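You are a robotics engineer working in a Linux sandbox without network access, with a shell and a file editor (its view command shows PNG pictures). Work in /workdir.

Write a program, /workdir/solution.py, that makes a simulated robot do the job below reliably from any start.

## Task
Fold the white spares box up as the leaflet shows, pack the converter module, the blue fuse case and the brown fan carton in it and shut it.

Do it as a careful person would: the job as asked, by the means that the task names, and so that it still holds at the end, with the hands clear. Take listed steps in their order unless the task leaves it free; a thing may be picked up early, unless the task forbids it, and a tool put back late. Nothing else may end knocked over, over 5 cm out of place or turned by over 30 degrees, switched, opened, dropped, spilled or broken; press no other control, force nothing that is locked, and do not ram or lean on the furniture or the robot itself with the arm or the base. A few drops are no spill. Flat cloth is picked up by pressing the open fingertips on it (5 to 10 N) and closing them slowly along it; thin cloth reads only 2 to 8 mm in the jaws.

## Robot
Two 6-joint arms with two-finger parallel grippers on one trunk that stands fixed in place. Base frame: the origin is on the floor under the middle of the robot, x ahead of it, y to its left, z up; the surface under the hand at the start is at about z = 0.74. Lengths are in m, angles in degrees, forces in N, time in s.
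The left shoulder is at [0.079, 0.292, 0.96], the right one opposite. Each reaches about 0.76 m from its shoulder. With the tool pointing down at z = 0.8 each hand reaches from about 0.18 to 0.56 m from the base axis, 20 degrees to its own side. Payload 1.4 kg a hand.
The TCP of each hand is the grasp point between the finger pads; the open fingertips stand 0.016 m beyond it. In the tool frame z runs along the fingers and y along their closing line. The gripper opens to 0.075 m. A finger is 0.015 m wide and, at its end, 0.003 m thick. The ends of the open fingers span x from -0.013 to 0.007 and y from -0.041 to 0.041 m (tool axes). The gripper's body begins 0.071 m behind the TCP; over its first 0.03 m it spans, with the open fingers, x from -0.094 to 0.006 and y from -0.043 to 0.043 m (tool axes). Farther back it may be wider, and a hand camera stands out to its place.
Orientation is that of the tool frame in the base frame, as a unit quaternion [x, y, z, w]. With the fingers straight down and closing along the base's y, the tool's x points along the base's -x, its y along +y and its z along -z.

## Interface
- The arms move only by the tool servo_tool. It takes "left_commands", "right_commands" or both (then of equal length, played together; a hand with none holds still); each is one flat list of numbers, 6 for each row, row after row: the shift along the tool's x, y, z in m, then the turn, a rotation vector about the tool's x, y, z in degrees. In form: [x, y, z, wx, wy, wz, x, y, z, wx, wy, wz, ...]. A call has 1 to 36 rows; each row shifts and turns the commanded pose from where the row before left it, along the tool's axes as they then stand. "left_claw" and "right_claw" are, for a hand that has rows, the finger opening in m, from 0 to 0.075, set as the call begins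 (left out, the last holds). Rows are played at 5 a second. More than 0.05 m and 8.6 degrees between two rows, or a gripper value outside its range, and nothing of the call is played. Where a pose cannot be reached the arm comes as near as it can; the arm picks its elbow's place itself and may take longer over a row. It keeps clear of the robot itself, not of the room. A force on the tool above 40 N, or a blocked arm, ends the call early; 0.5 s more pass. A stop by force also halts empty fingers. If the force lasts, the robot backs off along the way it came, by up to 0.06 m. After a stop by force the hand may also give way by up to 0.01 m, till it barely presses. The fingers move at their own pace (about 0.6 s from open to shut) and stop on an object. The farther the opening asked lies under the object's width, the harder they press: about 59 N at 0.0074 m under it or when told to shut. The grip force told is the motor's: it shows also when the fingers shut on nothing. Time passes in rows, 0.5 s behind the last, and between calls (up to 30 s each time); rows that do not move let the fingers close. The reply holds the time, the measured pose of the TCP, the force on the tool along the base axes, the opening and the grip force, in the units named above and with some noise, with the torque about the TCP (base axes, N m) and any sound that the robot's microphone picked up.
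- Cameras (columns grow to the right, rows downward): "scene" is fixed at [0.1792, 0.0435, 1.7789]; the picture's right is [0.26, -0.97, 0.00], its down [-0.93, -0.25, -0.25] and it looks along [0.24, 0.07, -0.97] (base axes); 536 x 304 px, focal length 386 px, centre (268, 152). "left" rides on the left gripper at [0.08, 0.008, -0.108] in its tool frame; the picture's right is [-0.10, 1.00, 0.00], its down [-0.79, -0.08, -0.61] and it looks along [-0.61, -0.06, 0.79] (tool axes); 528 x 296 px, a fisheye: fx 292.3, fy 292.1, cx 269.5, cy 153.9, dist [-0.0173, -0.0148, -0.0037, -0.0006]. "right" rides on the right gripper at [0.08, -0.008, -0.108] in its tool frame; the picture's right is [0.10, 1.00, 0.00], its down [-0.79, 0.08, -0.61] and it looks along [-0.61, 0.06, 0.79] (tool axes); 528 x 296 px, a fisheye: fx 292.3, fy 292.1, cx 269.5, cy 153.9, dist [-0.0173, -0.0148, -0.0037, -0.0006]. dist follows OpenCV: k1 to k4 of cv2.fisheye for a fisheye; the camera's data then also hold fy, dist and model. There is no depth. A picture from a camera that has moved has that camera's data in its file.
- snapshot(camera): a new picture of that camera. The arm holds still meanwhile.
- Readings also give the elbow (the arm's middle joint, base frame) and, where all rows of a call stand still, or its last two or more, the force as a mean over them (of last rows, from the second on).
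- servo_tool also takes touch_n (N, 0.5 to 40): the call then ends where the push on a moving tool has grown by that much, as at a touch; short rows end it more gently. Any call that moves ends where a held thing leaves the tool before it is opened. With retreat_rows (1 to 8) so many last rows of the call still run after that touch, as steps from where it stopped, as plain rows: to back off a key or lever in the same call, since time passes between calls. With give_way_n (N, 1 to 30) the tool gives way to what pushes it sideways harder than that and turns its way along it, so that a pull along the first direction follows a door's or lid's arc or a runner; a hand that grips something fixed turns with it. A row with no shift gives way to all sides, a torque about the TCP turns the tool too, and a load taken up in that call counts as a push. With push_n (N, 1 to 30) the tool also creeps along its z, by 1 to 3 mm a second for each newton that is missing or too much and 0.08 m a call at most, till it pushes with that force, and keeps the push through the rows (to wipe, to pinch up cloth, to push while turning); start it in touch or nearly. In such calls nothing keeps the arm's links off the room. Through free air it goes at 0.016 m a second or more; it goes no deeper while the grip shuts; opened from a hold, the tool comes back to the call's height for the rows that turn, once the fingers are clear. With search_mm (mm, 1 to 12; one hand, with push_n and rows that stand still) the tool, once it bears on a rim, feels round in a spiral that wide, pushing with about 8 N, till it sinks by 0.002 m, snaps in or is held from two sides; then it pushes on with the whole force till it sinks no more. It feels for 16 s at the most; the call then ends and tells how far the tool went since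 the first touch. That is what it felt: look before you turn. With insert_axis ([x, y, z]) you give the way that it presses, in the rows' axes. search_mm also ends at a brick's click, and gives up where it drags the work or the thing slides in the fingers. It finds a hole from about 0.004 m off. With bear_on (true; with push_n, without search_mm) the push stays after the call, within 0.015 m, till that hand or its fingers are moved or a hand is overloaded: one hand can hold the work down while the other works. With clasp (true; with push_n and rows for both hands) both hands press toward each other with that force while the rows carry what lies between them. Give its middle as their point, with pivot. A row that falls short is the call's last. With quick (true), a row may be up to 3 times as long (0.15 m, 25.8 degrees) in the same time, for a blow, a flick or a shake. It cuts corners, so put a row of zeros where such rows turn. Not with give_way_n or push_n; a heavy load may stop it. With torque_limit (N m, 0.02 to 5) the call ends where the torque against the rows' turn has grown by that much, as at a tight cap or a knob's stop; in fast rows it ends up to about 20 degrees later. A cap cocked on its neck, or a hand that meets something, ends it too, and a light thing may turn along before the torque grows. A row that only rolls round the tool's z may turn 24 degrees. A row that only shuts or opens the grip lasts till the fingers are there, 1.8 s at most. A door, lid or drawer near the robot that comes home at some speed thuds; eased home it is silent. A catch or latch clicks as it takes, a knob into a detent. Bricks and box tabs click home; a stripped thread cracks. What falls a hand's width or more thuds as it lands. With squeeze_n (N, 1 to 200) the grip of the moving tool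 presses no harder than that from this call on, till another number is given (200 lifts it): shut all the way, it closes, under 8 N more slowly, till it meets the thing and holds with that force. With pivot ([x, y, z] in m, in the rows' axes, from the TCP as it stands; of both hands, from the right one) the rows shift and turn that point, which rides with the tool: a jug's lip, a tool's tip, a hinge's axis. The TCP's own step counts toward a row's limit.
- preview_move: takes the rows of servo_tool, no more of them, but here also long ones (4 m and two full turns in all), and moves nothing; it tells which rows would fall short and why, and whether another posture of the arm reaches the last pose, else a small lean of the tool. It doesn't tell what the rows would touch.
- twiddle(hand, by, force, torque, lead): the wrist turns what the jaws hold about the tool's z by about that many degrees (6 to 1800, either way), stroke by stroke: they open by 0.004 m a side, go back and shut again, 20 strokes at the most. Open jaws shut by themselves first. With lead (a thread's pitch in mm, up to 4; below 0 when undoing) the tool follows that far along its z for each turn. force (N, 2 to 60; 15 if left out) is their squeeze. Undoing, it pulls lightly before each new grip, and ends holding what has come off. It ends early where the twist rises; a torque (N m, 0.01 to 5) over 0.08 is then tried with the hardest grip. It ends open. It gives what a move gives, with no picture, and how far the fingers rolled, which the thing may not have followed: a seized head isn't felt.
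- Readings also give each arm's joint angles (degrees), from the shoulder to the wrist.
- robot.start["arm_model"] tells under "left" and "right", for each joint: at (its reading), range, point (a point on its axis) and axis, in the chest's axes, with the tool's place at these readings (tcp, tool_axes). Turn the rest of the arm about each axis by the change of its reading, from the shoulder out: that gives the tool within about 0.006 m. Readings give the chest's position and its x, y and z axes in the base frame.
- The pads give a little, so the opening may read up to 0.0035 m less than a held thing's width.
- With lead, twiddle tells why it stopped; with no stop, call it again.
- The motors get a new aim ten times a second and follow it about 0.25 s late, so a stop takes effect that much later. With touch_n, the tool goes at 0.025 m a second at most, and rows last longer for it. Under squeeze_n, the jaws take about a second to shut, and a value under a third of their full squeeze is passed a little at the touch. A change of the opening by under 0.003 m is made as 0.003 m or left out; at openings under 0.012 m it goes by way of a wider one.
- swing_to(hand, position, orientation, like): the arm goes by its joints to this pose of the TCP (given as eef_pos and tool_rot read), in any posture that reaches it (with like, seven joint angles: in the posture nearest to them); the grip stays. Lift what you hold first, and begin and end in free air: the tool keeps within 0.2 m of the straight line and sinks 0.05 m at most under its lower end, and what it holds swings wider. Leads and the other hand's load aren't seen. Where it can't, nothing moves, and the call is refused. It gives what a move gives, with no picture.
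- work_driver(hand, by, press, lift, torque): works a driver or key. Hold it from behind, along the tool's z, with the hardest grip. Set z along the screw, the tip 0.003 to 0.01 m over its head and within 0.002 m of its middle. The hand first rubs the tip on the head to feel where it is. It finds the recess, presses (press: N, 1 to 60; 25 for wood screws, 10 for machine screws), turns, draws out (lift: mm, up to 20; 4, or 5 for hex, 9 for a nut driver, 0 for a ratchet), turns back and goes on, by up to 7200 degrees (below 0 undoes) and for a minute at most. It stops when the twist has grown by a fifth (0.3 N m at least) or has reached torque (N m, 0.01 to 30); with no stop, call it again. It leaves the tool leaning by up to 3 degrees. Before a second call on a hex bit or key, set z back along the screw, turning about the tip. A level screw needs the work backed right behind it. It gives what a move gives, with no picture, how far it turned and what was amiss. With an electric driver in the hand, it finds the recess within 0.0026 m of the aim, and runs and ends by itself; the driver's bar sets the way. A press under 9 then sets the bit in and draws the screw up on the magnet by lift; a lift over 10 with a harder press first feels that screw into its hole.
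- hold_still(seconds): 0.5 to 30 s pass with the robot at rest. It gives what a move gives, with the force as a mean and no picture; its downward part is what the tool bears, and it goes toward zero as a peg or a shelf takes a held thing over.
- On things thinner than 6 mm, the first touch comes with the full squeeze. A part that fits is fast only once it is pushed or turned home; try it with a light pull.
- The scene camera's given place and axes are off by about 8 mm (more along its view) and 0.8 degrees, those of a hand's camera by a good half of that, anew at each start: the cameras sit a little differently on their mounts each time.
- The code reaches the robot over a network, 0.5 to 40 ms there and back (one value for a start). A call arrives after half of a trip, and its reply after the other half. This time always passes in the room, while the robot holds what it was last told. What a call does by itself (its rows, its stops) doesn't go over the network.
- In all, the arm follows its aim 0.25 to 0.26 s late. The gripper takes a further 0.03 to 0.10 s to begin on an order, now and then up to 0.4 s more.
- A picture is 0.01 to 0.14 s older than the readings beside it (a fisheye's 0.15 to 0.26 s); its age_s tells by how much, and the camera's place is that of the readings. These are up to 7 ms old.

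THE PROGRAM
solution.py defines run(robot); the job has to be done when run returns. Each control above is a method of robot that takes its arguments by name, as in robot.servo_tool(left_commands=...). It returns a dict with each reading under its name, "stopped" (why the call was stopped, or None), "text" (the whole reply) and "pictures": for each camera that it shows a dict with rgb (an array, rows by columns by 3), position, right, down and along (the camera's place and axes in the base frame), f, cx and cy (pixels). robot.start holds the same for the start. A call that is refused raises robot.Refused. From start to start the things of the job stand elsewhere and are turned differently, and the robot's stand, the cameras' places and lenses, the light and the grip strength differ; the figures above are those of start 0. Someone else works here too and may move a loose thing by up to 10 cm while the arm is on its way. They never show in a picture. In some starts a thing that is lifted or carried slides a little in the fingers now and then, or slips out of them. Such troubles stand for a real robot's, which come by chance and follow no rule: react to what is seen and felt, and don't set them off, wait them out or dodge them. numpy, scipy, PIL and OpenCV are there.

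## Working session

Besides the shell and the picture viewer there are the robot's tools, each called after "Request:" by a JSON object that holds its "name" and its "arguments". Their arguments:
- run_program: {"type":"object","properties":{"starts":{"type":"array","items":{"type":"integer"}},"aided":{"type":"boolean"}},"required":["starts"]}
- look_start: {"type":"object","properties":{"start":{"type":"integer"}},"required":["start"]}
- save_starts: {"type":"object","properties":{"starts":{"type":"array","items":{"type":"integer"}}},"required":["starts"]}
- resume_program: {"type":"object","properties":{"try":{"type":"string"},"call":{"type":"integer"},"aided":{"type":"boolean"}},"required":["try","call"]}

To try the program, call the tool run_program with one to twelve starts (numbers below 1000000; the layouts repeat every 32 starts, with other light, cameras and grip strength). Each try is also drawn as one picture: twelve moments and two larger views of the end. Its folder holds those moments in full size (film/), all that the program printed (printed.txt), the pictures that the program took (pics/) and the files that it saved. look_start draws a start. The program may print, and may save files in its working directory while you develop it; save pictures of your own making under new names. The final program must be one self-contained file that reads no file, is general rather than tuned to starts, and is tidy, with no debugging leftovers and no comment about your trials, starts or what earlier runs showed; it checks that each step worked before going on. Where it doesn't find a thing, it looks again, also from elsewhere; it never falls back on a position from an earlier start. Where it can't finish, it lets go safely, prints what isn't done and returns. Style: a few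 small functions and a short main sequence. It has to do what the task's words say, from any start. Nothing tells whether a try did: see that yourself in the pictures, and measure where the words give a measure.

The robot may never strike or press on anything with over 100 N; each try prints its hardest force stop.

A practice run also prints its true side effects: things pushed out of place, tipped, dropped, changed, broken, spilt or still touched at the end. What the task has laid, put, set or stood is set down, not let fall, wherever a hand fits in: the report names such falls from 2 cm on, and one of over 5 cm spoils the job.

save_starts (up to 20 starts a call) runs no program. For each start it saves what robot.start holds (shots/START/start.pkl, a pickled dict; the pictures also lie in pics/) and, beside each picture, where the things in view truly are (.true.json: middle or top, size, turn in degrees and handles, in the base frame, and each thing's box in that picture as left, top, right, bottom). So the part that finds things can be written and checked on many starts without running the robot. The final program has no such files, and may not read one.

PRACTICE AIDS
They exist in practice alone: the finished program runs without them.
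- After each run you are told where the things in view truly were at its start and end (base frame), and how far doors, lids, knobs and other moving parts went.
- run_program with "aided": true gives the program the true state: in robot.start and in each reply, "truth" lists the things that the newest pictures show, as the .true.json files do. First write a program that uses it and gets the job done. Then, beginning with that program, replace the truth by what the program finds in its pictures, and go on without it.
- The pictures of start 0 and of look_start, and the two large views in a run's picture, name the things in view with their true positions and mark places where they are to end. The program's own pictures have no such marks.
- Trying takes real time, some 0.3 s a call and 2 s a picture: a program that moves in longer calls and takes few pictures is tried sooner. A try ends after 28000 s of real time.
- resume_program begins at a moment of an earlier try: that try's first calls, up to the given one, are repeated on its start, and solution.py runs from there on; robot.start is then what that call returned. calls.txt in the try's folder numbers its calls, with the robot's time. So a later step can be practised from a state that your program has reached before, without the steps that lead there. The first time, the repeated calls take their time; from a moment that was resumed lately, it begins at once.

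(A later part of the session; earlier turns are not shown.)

Request:
{"name": "run_program", "arguments": {"starts": [47,54,39,52,55,33], "aided": true}}

```text
start 47: the program ran to its end; ended at 2600 s after 1278 calls; force stops 2, the hardest at 40 N; side effects: none; picture: runs/111_start47/film.png
truly, at the start (base frame, m): white spares box middle [0.519, 0.044, 0.741], turned 32.0 degrees; converter module middle [0.417, -0.175, 0.749], turned -13.0 degrees; white spares box inside top [0.518, 0.045, 0.743], turned 32.0 degrees; blue fuse case middle [0.531, -0.253, 0.749], turned 166.0 degrees; brown fan carton middle [0.624, -0.187, 0.749], turned 84.0 degrees; white spares box left lid wing middle [0.306, 0.164, 0.741], turned to 0.0 degrees (shut 90.0, open 0.0); white spares box left back ear middle [0.353, 0.068, 0.741], turned to 0.0 degrees (shut 90.0, open 0.0); white spares box lid middle [0.407, 0.223, 0.741], turned to -0.0 degrees (shut 90.0, open 0.0); white spares box back wall middle [0.462, 0.136, 0.741], turned to -0.0 degrees (shut 90.0, open 0.0); white spares box left side middle [0.41, -0.024, 0.741], turned to 0.0 degrees (shut 90.0, open 0.0); white spares box lid flap middle [0.356, 0.307, 0.741], turned to 0.0 degrees (shut 90.0, open 0.0); white spares box left front ear middle [0.466, -0.115, 0.741], turned to -0.0 degrees (shut 90.0, open 0.0); white spares box right lid wing middle [0.506, 0.288, 0.741], turned to 0.0 degrees (shut 90.0, open 0.0); white spares box right back ear middle [0.571, 0.202, 0.741], turned to 0.0 degrees (shut 90.0, open 0.0); white spares box front wall middle [0.576, -0.048, 0.741], turned to -0.0 degrees (shut 90.0, open 0.0); white spares box right side middle [0.628, 0.111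, 0.741], turned to 0.0 degrees (shut 90.0, open 0.0)
truly, at the end (base frame, m): white spares box middle [0.427, 0.038, 0.741], turned 0.0 degrees; converter module middle [0.389, 0.072, 0.752], turned 0.0 degrees; white spares box inside top [0.427, 0.04, 0.743], turned 0.0 degrees; blue fuse case middle [0.39, 0.012, 0.752], turned 179.0 degrees; brown fan carton middle [0.472, 0.027, 0.752], turned 88.0 degrees; white spares box left front ear middle [0.355, -0.04, 0.768], turned to 89.6 degrees (shut 90.0, open 0.0); white spares box wall top middle [0.427, -0.041, 0.794], turned to 90.7 degrees (shut 90.0, open 0.0); white spares box lid flap middle [0.427, -0.032, 0.774], turned to 87.8 degrees (shut 90.0, open 0.0); white spares box left lid wing middle [0.331, 0.042, 0.775], turned to 91.1 degrees (shut 90.0, open 0.0); white spares box front wall middle [0.427, -0.044, 0.768], turned to 89.5 degrees (shut 90.0, open 0.0); white spares box inner wall middle [0.427, -0.037, 0.768], turned to 88.6 degrees (shut 90.0, open 0.0); white spares box left side middle [0.326, 0.039, 0.768], turned to 89.5 degrees (shut 90.0, open 0.0); white spares box lid middle [0.427, 0.045, 0.795], turned to 91.8 degrees (shut 90.0, open 0.0); white spares box left back ear middle [0.355, 0.117, 0.768], turned to 89.5 degrees (shut 90.0, open 0.0); white spares box back wall middle [0.428, 0.121, 0.768], turned to 87.6 degrees (shut 90.0, open 0.0); white spares box right lid wing middle [0.525, 0.041, 0.775], turned to 89.8 degrees (shut 90.0, open 0.0)
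truly, parts that move: white spares box left lid wing turns from 90 (shut) to 0 (open) degrees: 0 at the start, 0 to 153.2 on the way, 91.1 at the end; white spares box left back ear turns from 90 (shut) to 0 (open) degrees: 0 at the start, -4.6 to 141.4 on the way, 89.5 at the end; white spares box lid turns from 90 (shut) to 0 (open) degrees: -0 at the start, -0.3 to 92 on the way, 91.8 at the end; white spares box back wall turns from 90 (shut) to 0 (open) degrees: -0 at the start, -1.3 to 90.5 on the way, 87.6 at the end; white spares box left side turns from 90 (shut) to 0 (open) degrees: 0 at the start, 0 to 136.9 on the way, 89.5 at the end; white spares box lid flap turns from 90 (shut) to 0 (open) degrees: 0 at the start, 0 to 149.6 on the way, 87.8 at the end; white spares box left front ear turns from 90 (shut) to 0 (open) degrees: -0 at the start, -4.6 to 125.4 on the way, 89.6 at the end; white spares box right lid wing turns from 90 (shut) to 0 (open) degrees: 0 at the start, 0 to 154.4 on the way, 89.8 at the end

start 54: the program ran to its end; ended at 2586 s after 1284 calls; force stops 4, the hardest at 40 N; side effects: none; picture: runs/111_start54/film.png
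truly, at the start (base frame, m): white spares box middle [0.504, 0.164, 0.741], turned -172.0 degrees; converter module middle [0.584, -0.33, 0.749], turned -4.0 degrees; white spares box inside top [0.504, 0.163, 0.743], turned -172.0 degrees; blue fuse case middle [0.383, -0.219, 0.749], turned 83.0 degrees; brown fan carton middle [0.595, -0.24, 0.749], turned 97.0 degrees; white spares box right lid wing middle [0.415, -0.064, 0.741], turned to 0.0 degrees (shut 90.0, open 0.0); white spares box right back ear middle [0.391, 0.041, 0.741], turned to 0.0 degrees (shut 90.0, open 0.0); white spares box right side middle [0.377, 0.147, 0.741], turned to 0.0 degrees (shut 90.0, open 0.0); white spares box lid flap middle [0.544, -0.143, 0.741], turned to 0.0 degrees (shut 90.0, open 0.0); white spares box right front ear middle [0.363, 0.254, 0.741], turned to -0.0 degrees (shut 90.0, open 0.0); white spares box lid middle [0.531, -0.045, 0.741], turned to 0.0 degrees (shut 90.0, open 0.0); white spares box back wall middle [0.518, 0.057, 0.741], turned to -0.0 degrees (shut 90.0, open 0.0); white spares box front wall middle [0.489, 0.272, 0.741], turned to -0.0 degrees (shut 90.0, open 0.0); white spares box wall top middle [0.486, 0.301, 0.741], turned to -0.0 degrees (shut 90.0, open 0.0); white spares box inner wall middle [0.482, 0.33, 0.741], turned to -0.0 degrees (shut 90.0, open 0.0); white spares box left lid wing middle [0.648, -0.033, 0.741], turned to 0.0 degrees (shut 90.0, open 0.0)
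truly, at the end (base frame, m): white spares box middle [0.417, 0.028, 0.741], turned -4.0 degrees; converter module middle [0.386, 0.063, 0.752], turned -4.0 degrees; white spares box inside top [0.418, 0.03, 0.743], turned -4.0 degrees; blue fuse case middle [0.38, 0.003, 0.752], turned -4.0 degrees; brown fan carton middle [0.461, 0.015, 0.752], turned 87.0 degrees; white spares box left front ear middle [0.34, -0.045, 0.768], turned to 89.6 degrees (shut 90.0, open 0.0); white spares box wall top middle [0.412, -0.05, 0.795], turned to 87.5 degrees (shut 90.0, open 0.0); white spares box lid flap middle [0.413, -0.042, 0.774], turned to 87.9 degrees (shut 90.0, open 0.0); white spares box front wall middle [0.412, -0.053, 0.768], turned to 89.5 degrees (shut 90.0, open 0.0); white spares box inner wall middle [0.413, -0.046, 0.769], turned to 91.8 degrees (shut 90.0, open 0.0); white spares box left lid wing middle [0.321, 0.038, 0.775], turned to 89.1 degrees (shut 90.0, open 0.0); white spares box left side middle [0.316, 0.035, 0.768], turned to 89.5 degrees (shut 90.0, open 0.0); white spares box lid middle [0.418, 0.036, 0.795], turned to 91.7 degrees (shut 90.0, open 0.0); white spares box left back ear middle [0.35, 0.111, 0.768], turned to 89.5 degrees (shut 90.0, open 0.0); white spares box back wall middle [0.423, 0.111, 0.768], turned to 87.6 degrees (shut 90.0, open 0.0); white spares box right lid wing middle [0.514, 0.026, 0.775], turned to 91.6 degrees (shut 90.0, open 0.0)
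truly, parts that move: white spares box right lid wing turns from 90 (shut) to 0 (open) degrees: 0 at the start, 0 to 160.8 on the way, 91.6 at the end; white spares box right back ear turns from 90 (shut) to 0 (open) degrees: 0 at the start, -5.1 to 141.5 on the way, 89.5 at the end; white spares box right side turns from 90 (shut) to 0 (open) degrees: 0 at the start, 0 to 137.1 on the way, 89.5 at the end; white spares box lid flap turns from 90 (shut) to 0 (open) degrees: 0 at the start, 0 to 149.7 on the way, 87.9 at the end; white spares box right front ear turns from 90 (shut) to 0 (open) degrees: -0 at the start, -5.1 to 126 on the way, 89.6 at the end; white spares box lid turns from 90 (shut) to 0 (open) degrees: 0 at the start, -0.9 to 92 on the way, 91.7 at the end; white spares box back wall turns from 90 (shut) to 0 (open) degrees: -0 at the start, -1.4 to 90.5 on the way, 87.6 at the end; white spares box front wall turns from 90 (shut) to 0 (open) degrees: -0 at the start, -1.3 to 94.1 on the way, 89.5 at the end

start 39: the program ran to its end; ended at 2437 s after 1200 calls; force stops 4, the hardest at 40 N; side effects: none; picture: runs/111_start39/film.png
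truly, at the start (base frame, m): white spares box middle [0.515, 0.206, 0.741], turned 31.0 degrees; converter module middle [0.41, -0.032, 0.749], turned -176.0 degrees; white spares box inside top [0.514, 0.207, 0.743], turned 31.0 degrees; blue fuse case middle [0.692, -0.027, 0.749], turned 38.0 degrees; brown fan carton middle [0.51, -0.074, 0.749], turned -35.0 degrees; white spares box left back ear middle [0.35, 0.233, 0.741], turned to 0.0 degrees (shut 90.0, open 0.0); white spares box left side middle [0.404, 0.14, 0.741], turned to 0.0 degrees (shut 90.0, open 0.0); white spares box left lid wing middle [0.304, 0.33, 0.741], turned to 0.0 degrees (shut 90.0, open 0.0); white spares box back wall middle [0.459, 0.299, 0.741], turned to -0.0 degrees (shut 90.0, open 0.0); white spares box left front ear middle [0.46, 0.048, 0.741], turned to -0.0 degrees (shut 90.0, open 0.0); white spares box lid middle [0.407, 0.387, 0.741], turned to -0.0 degrees (shut 90.0, open 0.0); white spares box front wall middle [0.57, 0.113, 0.741], turned to -0.0 degrees (shut 90.0, open 0.0); white spares box wall top middle [0.585, 0.087, 0.741], turned to -0.0 degrees (shut 90.0, open 0.0); white spares box right back ear middle [0.57, 0.364, 0.741], turned to 0.0 degrees (shut 90.0, open 0.0); white spares box inner wall middle [0.6, 0.062, 0.741], turned to -0.0 degrees (shut 90.0, open 0.0); white spares box lid flap middle [0.356, 0.472, 0.741], turned to 0.0 degrees (shut 90.0, open 0.0)
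truly, at the end (base frame, m): white spares box middle [0.415, 0.042, 0.741], turned -1.0 degrees; converter module middle [0.378, 0.075, 0.752], turned 178.0 degrees; white spares box inside top [0.415, 0.043, 0.743], turned -1.0 degrees; blue fuse case middle [0.38, 0.013, 0.752], turned -1.0 degrees; brown fan carton middle [0.459, 0.028, 0.752], turned -2.0 degrees; white spares box left front ear middle [0.341, -0.035, 0.768], turned to 89.6 degrees (shut 90.0, open 0.0); white spares box wall top middle [0.414, -0.037, 0.794], turned to 91.0 degrees (shut 90.0, open 0.0); white spares box lid flap middle [0.414, -0.029, 0.774], turned to 87.9 degrees (shut 90.0, open 0.0); white spares box front wall middle [0.414, -0.04, 0.768], turned to 89.5 degrees (shut 90.0, open 0.0); white spares box inner wall middle [0.414, -0.033, 0.768], turned to 88.2 degrees (shut 90.0, open 0.0); white spares box left lid wing middle [0.319, 0.047, 0.775], turned to 92.8 degrees (shut 90.0, open 0.0); white spares box left side middle [0.313, 0.044, 0.768], turned to 89.5 degrees (shut 90.0, open 0.0); white spares box lid middle [0.415, 0.049, 0.795], turned to 91.8 degrees (shut 90.0, open 0.0); white spares box left back ear middle [0.344, 0.121, 0.768], turned to 89.5 degrees (shut 90.0, open 0.0); white spares box back wall middle [0.417, 0.124, 0.768], turned to 87.6 degrees (shut 90.0, open 0.0); white spares box right lid wing middle [0.511, 0.043, 0.775], turned to 92.9 degrees (shut 90.0, open 0.0)
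truly, parts that move: white spares box left back ear turns from 90 (shut) to 0 (open) degrees: 0 at the start, -6.4 to 141.6 on the way, 89.5 at the end; white spares box left side turns from 90 (shut) to 0 (open) degrees: 0 at the start, 0 to 137.7 on the way, 89.5 at the end; white spares box left lid wing turns from 90 (shut) to 0 (open) degrees: 0 at the start, 0 to 155.8 on the way, 92.8 at the end; white spares box back wall turns from 90 (shut) to 0 (open) degrees: -0 at the start, -1.3 to 90.5 on the way, 87.6 at the end; white spares box left front ear turns from 90 (shut) to 0 (open) degrees: -0 at the start, -6.4 to 125.3 on the way, 89.6 at the end; white spares box lid turns from 90 (shut) to 0 (open) degrees: -0 at the start, -0.3 to 92 on the way, 91.8 at the end; white spares box front wall turns from 90 (shut) to 0 (open) degrees: -0 at the start, -1.4 to 92.4 on the way, 89.5 at the end; white spares box wall top turns from 90 (shut) to 0 (open) degrees: -0 at the start, -0.2 to 108.4 on the way, 91 at the end

start 52: the program ran to its end; ended at 2485 s after 1205 calls; force stops 1, the hardest at 40 N; side effects: none; picture: runs/111_start52/film.png
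truly, at the start (base frame, m): white spares box middle [0.401, 0.126, 0.741], turned 11.0 degrees; converter module middle [0.404, -0.147, 0.749], turned 41.0 degrees; white spares box inside top [0.401, 0.127, 0.743], turned 11.0 degrees; blue fuse case middle [0.27, -0.117, 0.749], turned -165.0 degrees; brown fan carton middle [0.331, -0.285, 0.749], turned 92.0 degrees; white spares box left side middle [0.275, 0.101, 0.741], turned to 0.0 degrees (shut 90.0, open 0.0); white spares box left front ear middle [0.296, -0.004, 0.741], turned to -0.0 degrees (shut 90.0, open 0.0); white spares box front wall middle [0.422, 0.019, 0.741], turned to -0.0 degrees (shut 90.0, open 0.0); white spares box wall top middle [0.427, -0.01, 0.741], turned to -0.0 degrees (shut 90.0, open 0.0); white spares box inner wall middle [0.433, -0.039, 0.741], turned to -0.0 degrees (shut 90.0, open 0.0); white spares box left back ear middle [0.255, 0.207, 0.741], turned to 0.0 degrees (shut 90.0, open 0.0); white spares box back wall middle [0.381, 0.232, 0.741], turned to -0.0 degrees (shut 90.0, open 0.0); white spares box right side middle [0.527, 0.15, 0.741], turned to 0.0 degrees (shut 90.0, open 0.0); white spares box right front ear middle [0.547, 0.044, 0.741], turned to -0.0 degrees (shut 90.0, open 0.0); white spares box left lid wing middle [0.245, 0.314, 0.741], turned to 0.0 degrees (shut 90.0, open 0.0); white spares box right back ear middle [0.506, 0.256, 0.741], turned to 0.0 degrees (shut 90.0, open 0.0)
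truly, at the end (base frame, m): white spares box middle [0.425, 0.022, 0.741], turned 1.0 degrees; converter module middle [0.388, 0.053, 0.752], turned 1.0 degrees; white spares box inside top [0.425, 0.023, 0.743], turned 1.0 degrees; blue fuse case middle [0.389, -0.007, 0.752], turned -179.0 degrees; brown fan carton middle [0.472, 0.011, 0.752], turned 2.0 degrees; white spares box left front ear middle [0.354, -0.058, 0.768], turned to 89.6 degrees (shut 90.0, open 0.0); white spares box wall top middle [0.426, -0.057, 0.794], turned to 91.1 degrees (shut 90.0, open 0.0); white spares box left lid wing middle [0.33, 0.024, 0.775], turned to 95.6 degrees (shut 90.0, open 0.0); white spares box left side middle [0.323, 0.02, 0.768], turned to 89.5 degrees (shut 90.0, open 0.0); white spares box lid flap middle [0.426, -0.049, 0.774], turned to 87.8 degrees (shut 90.0, open 0.0); white spares box front wall middle [0.427, -0.06, 0.768], turned to 89.5 degrees (shut 90.0, open 0.0); white spares box inner wall middle [0.426, -0.053, 0.768], turned to 88.1 degrees (shut 90.0, open 0.0); white spares box lid middle [0.425, 0.029, 0.795], turned to 91.8 degrees (shut 90.0, open 0.0); white spares box left back ear middle [0.352, 0.099, 0.768], turned to 89.5 degrees (shut 90.0, open 0.0); white spares box back wall middle [0.424, 0.104, 0.768], turned to 87.6 degrees (shut 90.0, open 0.0); white spares box right lid wing middle [0.521, 0.027, 0.775], turned to 94.0 degrees (shut 90.0, open 0.0)
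truly, parts that move: white spares box left side turns from 90 (shut) to 0 (open) degrees: 0 at the start, 0 to 137.1 on the way, 89.5 at the end; white spares box left front ear turns from 90 (shut) to 0 (open) degrees: -0 at the start, -5.2 to 125.4 on the way, 89.6 at the end; white spares box front wall turns from 90 (shut) to 0 (open) degrees: -0 at the start, -1.4 to 93 on the way, 89.5 at the end; white spares box wall top turns from 90 (shut) to 0 (open) degrees: -0 at the start, -0.2 to 103.9 on the way, 91.1 at the end; white spares box inner wall turns from 90 (shut) to 0 (open) degrees: -0 at the start, -0 to 104.9 on the way, 88.1 at the end; white spares box left back ear turns from 90 (shut) to 0 (open) degrees: 0 at the start, -5.1 to 141.4 on the way, 89.5 at the end; white spares box back wall turns from 90 (shut) to 0 (open) degrees: -0 at the start, -1.2 to 90.5 on the way, 87.6 at the end; white spares box right side turns from 90 (shut) to 0 (open) degrees: 0 at the start, 0 to 137.8 on the way, 89.5 at the end

start 55: the program ran to its end; ended at 2471 s after 1250 calls; force stops 5, the hardest at 40 N; side effects: none; picture: runs/111_start55/film.png
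truly, at the start (base frame, m): white spares box middle [0.319, 0.136, 0.741], turned 11.0 degrees; converter module middle [0.554, -0.202, 0.749], turned 172.0 degrees; white spares box inside top [0.319, 0.138, 0.743], turned 11.0 degrees; blue fuse case middle [0.376, -0.251, 0.749], turned 65.0 degrees; brown fan carton middle [0.294, -0.191, 0.749], turned -105.0 degrees; white spares box front wall middle [0.341, 0.03, 0.741], turned to -0.0 degrees (shut 90.0, open 0.0); white spares box left side middle [0.194, 0.111, 0.741], turned to 0.0 degrees (shut 90.0, open 0.0); white spares box wall top middle [0.347, 0.001, 0.741], turned to -0.0 degrees (shut 90.0, open 0.0); white spares box inner wall middle [0.352, -0.028, 0.741], turned to -0.0 degrees (shut 90.0, open 0.0); white spares box left front ear middle [0.215, 0.006, 0.741], turned to -0.0 degrees (shut 90.0, open 0.0); white spares box back wall middle [0.298, 0.243, 0.741], turned to -0.0 degrees (shut 90.0, open 0.0); white spares box right side middle [0.445, 0.162, 0.741], turned to 0.0 degrees (shut 90.0, open 0.0); white spares box right front ear middle [0.466, 0.056, 0.741], turned to -0.0 degrees (shut 90.0, open 0.0); white spares box left back ear middle [0.173, 0.217, 0.741], turned to 0.0 degrees (shut 90.0, open 0.0); white spares box right back ear middle [0.424, 0.267, 0.741], turned to 0.0 degrees (shut 90.0, open 0.0); white spares box lid middle [0.278, 0.344, 0.741], turned to -0.0 degrees (shut 90.0, open 0.0)
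truly, at the end (base frame, m): white spares box middle [0.39, 0.026, 0.741], turned -5.0 degrees; converter module middle [0.361, 0.059, 0.752], turned 175.0 degrees; white spares box inside top [0.39, 0.028, 0.743], turned -5.0 degrees; blue fuse case middle [0.358, 0.001, 0.752], turned -4.0 degrees; brown fan carton middle [0.437, 0.01, 0.752], turned 176.0 degrees; white spares box wall top middle [0.383, -0.052, 0.795], turned to 88.1 degrees (shut 90.0, open 0.0); white spares box left front ear middle [0.311, -0.046, 0.768], turned to 89.6 degrees (shut 90.0, open 0.0); white spares box lid flap middle [0.384, -0.044, 0.774], turned to 87.8 degrees (shut 90.0, open 0.0); white spares box front wall middle [0.383, -0.055, 0.768], turned to 89.5 degrees (shut 90.0, open 0.0); white spares box inner wall middle [0.384, -0.048, 0.769], turned to 91.1 degrees (shut 90.0, open 0.0); white spares box left lid wing middle [0.295, 0.037, 0.775], turned to 95.2 degrees (shut 90.0, open 0.0); white spares box left side middle [0.288, 0.034, 0.768], turned to 89.5 degrees (shut 90.0, open 0.0); white spares box lid middle [0.39, 0.033, 0.795], turned to 91.8 degrees (shut 90.0, open 0.0); white spares box left back ear middle [0.324, 0.11, 0.768], turned to 89.5 degrees (shut 90.0, open 0.0); white spares box right lid wing middle [0.486, 0.022, 0.775], turned to 91.4 degrees (shut 90.0, open 0.0); white spares box back wall middle [0.397, 0.109, 0.768], turned to 87.6 degrees (shut 90.0, open 0.0)
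truly, parts that move: white spares box front wall turns from 90 (shut) to 0 (open) degrees: -0 at the start, -1.4 to 93.1 on the way, 89.5 at the end; white spares box left side turns from 90 (shut) to 0 (open) degrees: 0 at the start, 0 to 137.6 on the way, 89.5 at the end; white spares box wall top turns from 90 (shut) to 0 (open) degrees: -0 at the start, -0.1 to 96.9 on the way, 88.1 at the end; white spares box inner wall turns from 90 (shut) to 0 (open) degrees: -0 at the start, -0.1 to 109.9 on the way, 91.1 at the end; white spares box left front ear turns from 90 (shut) to 0 (open) degrees: -0 at the start, -6 to 125.5 on the way, 89.6 at the end; white spares box back wall turns from 90 (shut) to 0 (open) degrees: -0 at the start, -0.9 to 90.5 on the way, 87.6 at the end; white spares box right side turns from 90 (shut) to 0 (open) degrees: 0 at the start, 0 to 138.8 on the way, 89.5 at the end; white spares box right front ear turns from 90 (shut) to 0 (open) degrees: -0 at the start, -8.6 to 126.9 on the way, 89.6 at the end

start 33: the program ran to its end; ended at 2208 s after 1050 calls; force stops 5, the hardest at 40 N; side effects: none; picture: runs/111_start33/film.png
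truly, at the start (base frame, m): white spares box middle [0.376, 0.101, 0.741], turned -3.0 degrees; converter module middle [0.631, -0.025, 0.749], turned 103.0 degrees; white spares box inside top [0.376, 0.103, 0.743], turned -3.0 degrees; blue fuse case middle [0.373, -0.229, 0.749], turned -26.0 degrees; brown fan carton middle [0.34, -0.15, 0.749], turned 95.0 degrees; white spares box inner wall middle [0.368, -0.066, 0.741], turned to -0.0 degrees (shut 90.0, open 0.0); white spares box left side middle [0.248, 0.107, 0.741], turned to 0.0 degrees (shut 90.0, open 0.0); white spares box wall top middle [0.37, -0.037, 0.741], turned to -0.0 degrees (shut 90.0, open 0.0); white spares box front wall middle [0.371, -0.007, 0.741], turned to -0.0 degrees (shut 90.0, open 0.0); white spares box left front ear middle [0.243, 0.0, 0.741], turned to -0.0 degrees (shut 90.0, open 0.0); white spares box back wall middle [0.381, 0.21, 0.741], turned to -0.0 degrees (shut 90.0, open 0.0); white spares box left back ear middle [0.253, 0.215, 0.741], turned to 0.0 degrees (shut 90.0, open 0.0); white spares box right side middle [0.504, 0.096, 0.741], turned to 0.0 degrees (shut 90.0, open 0.0); white spares box right front ear middle [0.499, -0.012, 0.741], turned to -0.0 degrees (shut 90.0, open 0.0); white spares box right back ear middle [0.509, 0.203, 0.741], turned to 0.0 degrees (shut 90.0, open 0.0); white spares box lid middle [0.386, 0.312, 0.741], turned to 0.0 degrees (shut 90.0, open 0.0)
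truly, at the end (base frame, m): white spares box middle [0.411, 0.053, 0.741], turned -1.0 degrees; converter module middle [0.526, -0.124, 0.749], turned 103.0 degrees; white spares box inside top [0.411, 0.055, 0.743], turned -1.0 degrees; blue fuse case middle [0.373, -0.229, 0.749], turned -26.0 degrees; brown fan carton middle [0.34, -0.15, 0.749], turned 95.0 degrees; white spares box right front ear middle [0.483, -0.026, 0.768], turned to 89.6 degrees (shut 90.0, open 0.0); white spares box wall top middle [0.41, -0.025, 0.795], turned to 89.1 degrees (shut 90.0, open 0.0); white spares box front wall middle [0.41, -0.028, 0.768], turned to 89.5 degrees (shut 90.0, open 0.0); white spares box inner wall middle [0.41, -0.021, 0.769], turned to 90.2 degrees (shut 90.0, open 0.0); white spares box right side middle [0.513, 0.052, 0.768], turned to 89.2 degrees (shut 90.0, open 0.0); white spares box lid flap middle [0.414, 0.297, 0.885], turned to 61.9 degrees (shut 90.0, open 0.0); white spares box left lid wing middle [0.319, 0.232, 0.835], turned to 97.2 degrees (shut 90.0, open 0.0); white spares box right back ear middle [0.485, 0.134, 0.768], turned to 84.4 degrees (shut 90.0, open 0.0); white spares box left side middle [0.309, 0.055, 0.768], turned to 89.2 degrees (shut 90.0, open 0.0); white spares box lid middle [0.414, 0.24, 0.817], turned to 5.8 degrees (shut 90.0, open 0.0); white spares box back wall middle [0.413, 0.158, 0.756], turned to 32.1 degrees (shut 90.0, open 0.0)
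truly, parts that move: white spares box inner wall turns from 90 (shut) to 0 (open) degrees: -0 at the start, -0 to 108.4 on the way, 90.2 at the end; white spares box left side turns from 90 (shut) to 0 (open) degrees: 0 at the start, 0 to 137.5 on the way, 89.2 at the end; white spares box wall top turns from 90 (shut) to 0 (open) degrees: -0 at the start, -0.1 to 105.6 on the way, 89.1 at the end; white spares box front wall turns from 90 (shut) to 0 (open) degrees: -0 at the start, -2 to 93.3 on the way, 89.5 at the end; white spares box left front ear turns from 90 (shut) to 0 (open) degrees: -0 at the start, -6 to 125.7 on the way, 89.6 at the end; white spares box back wall turns from 90 (shut) to 0 (open) degrees: -0 at the start, -1.2 to 75.1 on the way, 32.1 at the end; white spares box left back ear turns from 90 (shut) to 0 (open) degrees: 0 at the start, -6 to 141.5 on the way, 84.5 at the end; white spares box right side turns from 90 (shut) to 0 (open) degrees: 0 at the start, 0 to 137.4 on the way, 89.2 at the end
```

```bash
cd /workdir; python dev/sm.py 111; grep -h "^##.*\(crease_top\|roll_over\|press_roll\)" runs/111*/out.txt | sed 's/t=.*real [0-9]*//; s/eb[LR] [0-9]*//g'; grep -h ^table runs/111*/out.txt
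```

```text
111_start33 14MISS 
 #31 survey t=71 S Dco 
 #58 make_room t=125 sR:13 84!F40(ratchet) 87!F40(ratchet) 14 20 123!F40(ratchet) 28 32 73 S 82 S sL:15 21 26 33 37 74 82 
 #336 fold_sides t=730 T S ebR:84 efR:73 ebL:84 efL:73 
 #429 fold_ears t=1008 S iw:10/6@453 
 #539 crease_top t=1160 
 #581 raise_front t=1218 
 #595 roll_over t=1230 
 #605 pinch_home t=1260 609MISS 
 #611 front_stands=False t=1274 
 #649 raise_front t=1332 659!F40(follow) 662!left(follow) 
 #665 roll_over t=1348 671 HEARD click, click 
 #674 pinch_home t=1371 
 #682 front_stands=True t=1384 
 #692 press_roll t=1408 
 #694 front_stands=True t=1411 
 #694 fold_front t=1411 C 712!F40(fold_up,ratchet) wR:18 28 35 71 96 C wL:8/18@822 26 32 36 74 97 fl:15/20@928 31 C 74 91 
 #1002 crease_lid t=2078 bw:32 
 #1026 raise_lid t=2146 TROUBLE the converter module can't be picked up
111_start39 
 #28 survey t=57 S T S T S Dco Dbr Dbl 
 #109 make_room t=201 sR:12 20 152!F40(ratchet) 29 30 188!F40(ratchet) 36 S 73 84 S sL:16 22 27 319!F40(ratchet) 31 33 36 S 72 82 
 #418 fold_sides t=869 S S ebR:84 efR:74 ebL:85 efL:73 
 #511 fold_ears t=1146 S S iw:7/2@542 
 #627 crease_top t=1307 
 #670 raise_front t=1365 
 #684 roll_over t=1378 689 HEARD click, click 
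 #692 pinch_home t=1398 
 #696 front_stands=True t=1408 
 #705 press_roll t=1431 
 #707 front_stands=True t=1435 
 #707 fold_front t=1435 C wR:15/19@732 746!F40(fold_up,ratchet) 29 34 73 98 C wL:24/20@840 28 34 40 74 93 C fl:17/21@963 32 40 C 74 92 
 #1053 crease_lid t=2163 bw:30/24@1076 
 #1076 raise_lid t=2229 
 #1141 pack_parts t=2317 
 #1175 swing_lid_over t=2373 
 #1192 tuck_flap t=2390 
 #1195 press_lid t=2426 
 #1200 lid_is_shut=True t=2437 
 #1200 shut_lid t=2437
111_start47 
 #29 survey t=67 S T S Dbr 
 #85 make_room t=174 T S T S T S T S S sR:8 9 S 17 207!F40(ratchet) 23 28 30 38 S 73 81 S T S sL:16 373!F40(ratchet) 24 28 32 73 82 
 #458 fold_sides t=936 S S ebR:84 efR:73 ebL:84 efL:73 
 #547 fold_ears t=1213 S S iw:8/4@582 
 #671 crease_top t=1384 
 #716 raise_front t=1444 
 #730 roll_over t=1458 
 #740 pinch_home t=1488 
 #744 front_stands=False t=1497 
 #779 raise_front t=1552 788!left(follow) 789!left() 792!left(follow) 
 #794 roll_over t=1568 801 HEARD click, click 
 #804 pinch_home t=1595 
 #811 front_stands=True t=1606 
 #820 press_roll t=1630 
 #822 front_stands=True t=1634 
 #822 fold_front t=1634 C wR:16 23 30 38 74 92 C wL:22/17@965 33/28@983 33 73 92 C fl:20 31 74 90 
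 #1135 crease_lid t=2327 bw:26 
 #1156 raise_lid t=2392 
 #1220 pack_parts t=2481 
 #1254 swing_lid_over t=2537 
 #1270 tuck_flap t=2553 
 #1273 press_lid t=2589 
 #1278 lid_is_shut=True t=2600 
 #1278 shut_lid t=2600
111_start52 
 #29 survey t=67 S T S 
 #59 make_room t=116 T S T S sR:11 17 21 31 157!F40(ratchet) 36 S 38 75 112/82@237 S T S sL:1 16 24 35 73 82 
 #373 fold_sides t=778 S ebR:84 efR:73 ebL:84 efL:73 
 #456 fold_ears t=1044 S S iw:6/2@488 
 #577 crease_top t=1212 
 #617 raise_front t=1270 
 #631 roll_over t=1283 
 #641 pinch_home t=1313 
 #645 front_stands=False t=1323 
 #678 raise_front t=1377 689!left(follow) 
 #693 roll_over t=1392 698 HEARD click, click 
 #701 pinch_home t=1413 
 #709 front_stands=True t=1426 
 #718 press_roll t=1450 
 #720 front_stands=True t=1453 
 #720 fold_front t=1453 C wR:16 26 33 74 99 C wL:20 27 32 36 42 76 96 C fl:21 32 74 91 
 #1050 crease_lid t=2191 bw:25 
 #1072 raise_lid t=2257 Dbl 
 #1146 pack_parts t=2365 
 #1180 swing_lid_over t=2421 
 #1197 tuck_flap t=2438 
 #1200 press_lid t=2474 
 #1205 lid_is_shut=True t=2485 
 #1205 shut_lid t=2485
111_start54 
 #29 survey t=61 S T T S T T S T S T S T S T S T S Dbr 
 #200 make_room t=366 T S sR:10 244!F40(ratchet) 19 25 280!F40(ratchet) 30 73 S 338MISS 82 S S 368!F40(ratchet) sL:15 20 26 30 72 81 
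 #470 fold_sides t=943 S ebR:84 efR:73 ebL:84 efL:73 
 #551 fold_ears t=1207 S S iw:10 
 #671 crease_top t=1374 
 #717 raise_front t=1435 
 #731 roll_over t=1449 
 #741 pinch_home t=1476 
 #745 front_stands=False t=1486 
 #785 raise_front t=1545 797!left(follow) 
 #800 roll_over t=1560 806 HEARD click, click 
 #809 pinch_home t=1584 
 #817 front_stands=True t=1597 
 #826 press_roll t=1621 
 #828 front_stands=True t=1624 
 #828 fold_front t=1624 C wR:8 23 885!F40(ratchet) 28 34 74 96 C wL:19 26 34 74 89 fl:19 30 74 90 
 #1138 crease_lid t=2306 bw:25 
 #1162 raise_lid t=2374 
 #1227 pack_parts t=2467 
 #1260 swing_lid_over t=2522 
 #1276 tuck_flap t=2539 
 #1279 press_lid t=2574 
 #1284 lid_is_shut=True t=2586 
 #1284 shut_lid t=2586
111_start55 
 #29 survey t=66 T S T S 
 #73 make_room t=134 sR:10 19 116!F40(ratchet) 28 138!F40(ratchet) 35 S 73 106/83@198 S S sL:16 21 26 30 33 317!F40(fold_up,ratchet) 61 78 82 
 #374 fold_sides t=741 T S ebR:84 efR:74 ebL:84 efL:73 
 #466 fold_ears t=1024 S S iw:6 
 #591 crease_top t=1194 
 #632 raise_front t=1251 
 #646 roll_over t=1265 
 #656 pinch_home t=1292 
 #660 front_stands=False t=1302 
 #696 raise_front t=1358 705!left(follow) 710!left(follow) 
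 #712 roll_over t=1375 719 HEARD click, click 
 #722 pinch_home t=1401 
 #730 front_stands=True t=1414 
 #739 press_roll t=1438 
 #741 front_stands=True t=1441 
 #741 fold_front t=1441 C 763!blk(ratchet) wR:17 786!F40(fold_up,ratchet) 28 36 74 95 C wL:18 24 30 33 944!F40(fold_up,ratchet) 63 70 88 96 fl:20 32 73 91 
 #1108 crease_lid t=2196 bw:29/24@1131 
 #1131 raise_lid t=2263 
 #1192 pack_parts t=2353 
 #1225 swing_lid_over t=2407 
 #1242 tuck_flap t=2424 
 #1245 press_lid t=2460 
 #1250 lid_is_shut=True t=2471 
 #1250 shut_lid t=2471
## 539 crease_top  iw 7 wt 57 fw 9 efL 74 efR 75 sL 77 sR 76  
## 595 roll_over  iw 30 wt 62 fw 92 efL 114 efR 114 sL 85 sR 85  
## 665 roll_over  iw 105 wt 70 fw 90 efL 90 efR 90 sL 88 sR 88  
## 692 press_roll  iw 89 wt 90 fw 90 efL 90 efR 90 sL 89 sR 89  
## 627 crease_top    sL 76 efL 74 fw 9 sR 78 wt 60 iw 4 efR 75
## 684 roll_over    sL 89 efL 90 fw 89 sR 89 wt 85 iw 80 efR 90
## 705 press_roll    sL 89 efL 90 fw 90 sR 89 wt 92 iw 88 efR 90
## 671 crease_top  efL 74 sL 76  wt 62 fw 10 iw 6  sR 75 efR 75
## 730 roll_over  efL 115 sL 86  wt 78 fw 92 iw 6  sR 86 efR 115
## 794 roll_over  efL 90 sL 89  wt 70 fw 90 iw 105  sR 89 efR 90
## 820 press_roll  efL 90 sL 89  wt 91 fw 90 iw 88  sR 89 efR 90
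## 577 crease_top  iw 4 efL 74 wt 61 fw 9  sL 76  sR 76 efR 75
## 631 roll_over  iw 32 efL 113 wt 62 fw 92  sL 86  sR 86 efR 113
## 693 roll_over  iw 89 efL 90 wt 79 fw 89  sL 89  sR 89 efR 90
## 718 press_roll  iw 88 efL 90 wt 91 fw 90  sL 89  sR 89 efR 90
## 671 crease_top  efR 75  iw 13 wt 53 fw 9 sR 76 efL 74 sL 76 
## 731 roll_over  efR 112  iw 36 wt 56 fw 92 sR 85 efL 112 sL 85 
## 800 roll_over  efR 90  iw 95 wt 75 fw 89 sR 88 efL 90 sL 88 
## 826 press_roll  efR 90  iw 90 wt 90 fw 90 sR 89 efL 90 sL 89 
## 591 crease_top  iw 10 wt 56 fw 9 efL 74 efR 75   sR 77 sL 76
## 646 roll_over  iw 33 wt 60 fw 92 efL 112 efR 112   sR 85 sL 85
## 712 roll_over  iw 102 wt 72 fw 89 efL 90 efR 90   sR 88 sL 88
## 739 press_roll  iw 89 wt 90 fw 90 efL 90 efR 90   sR 89 sL 89
table 240 615.0
table 335 715.0
table 325 750.0
table 315 680.0
table 290 675.0
table 210 605.0
```

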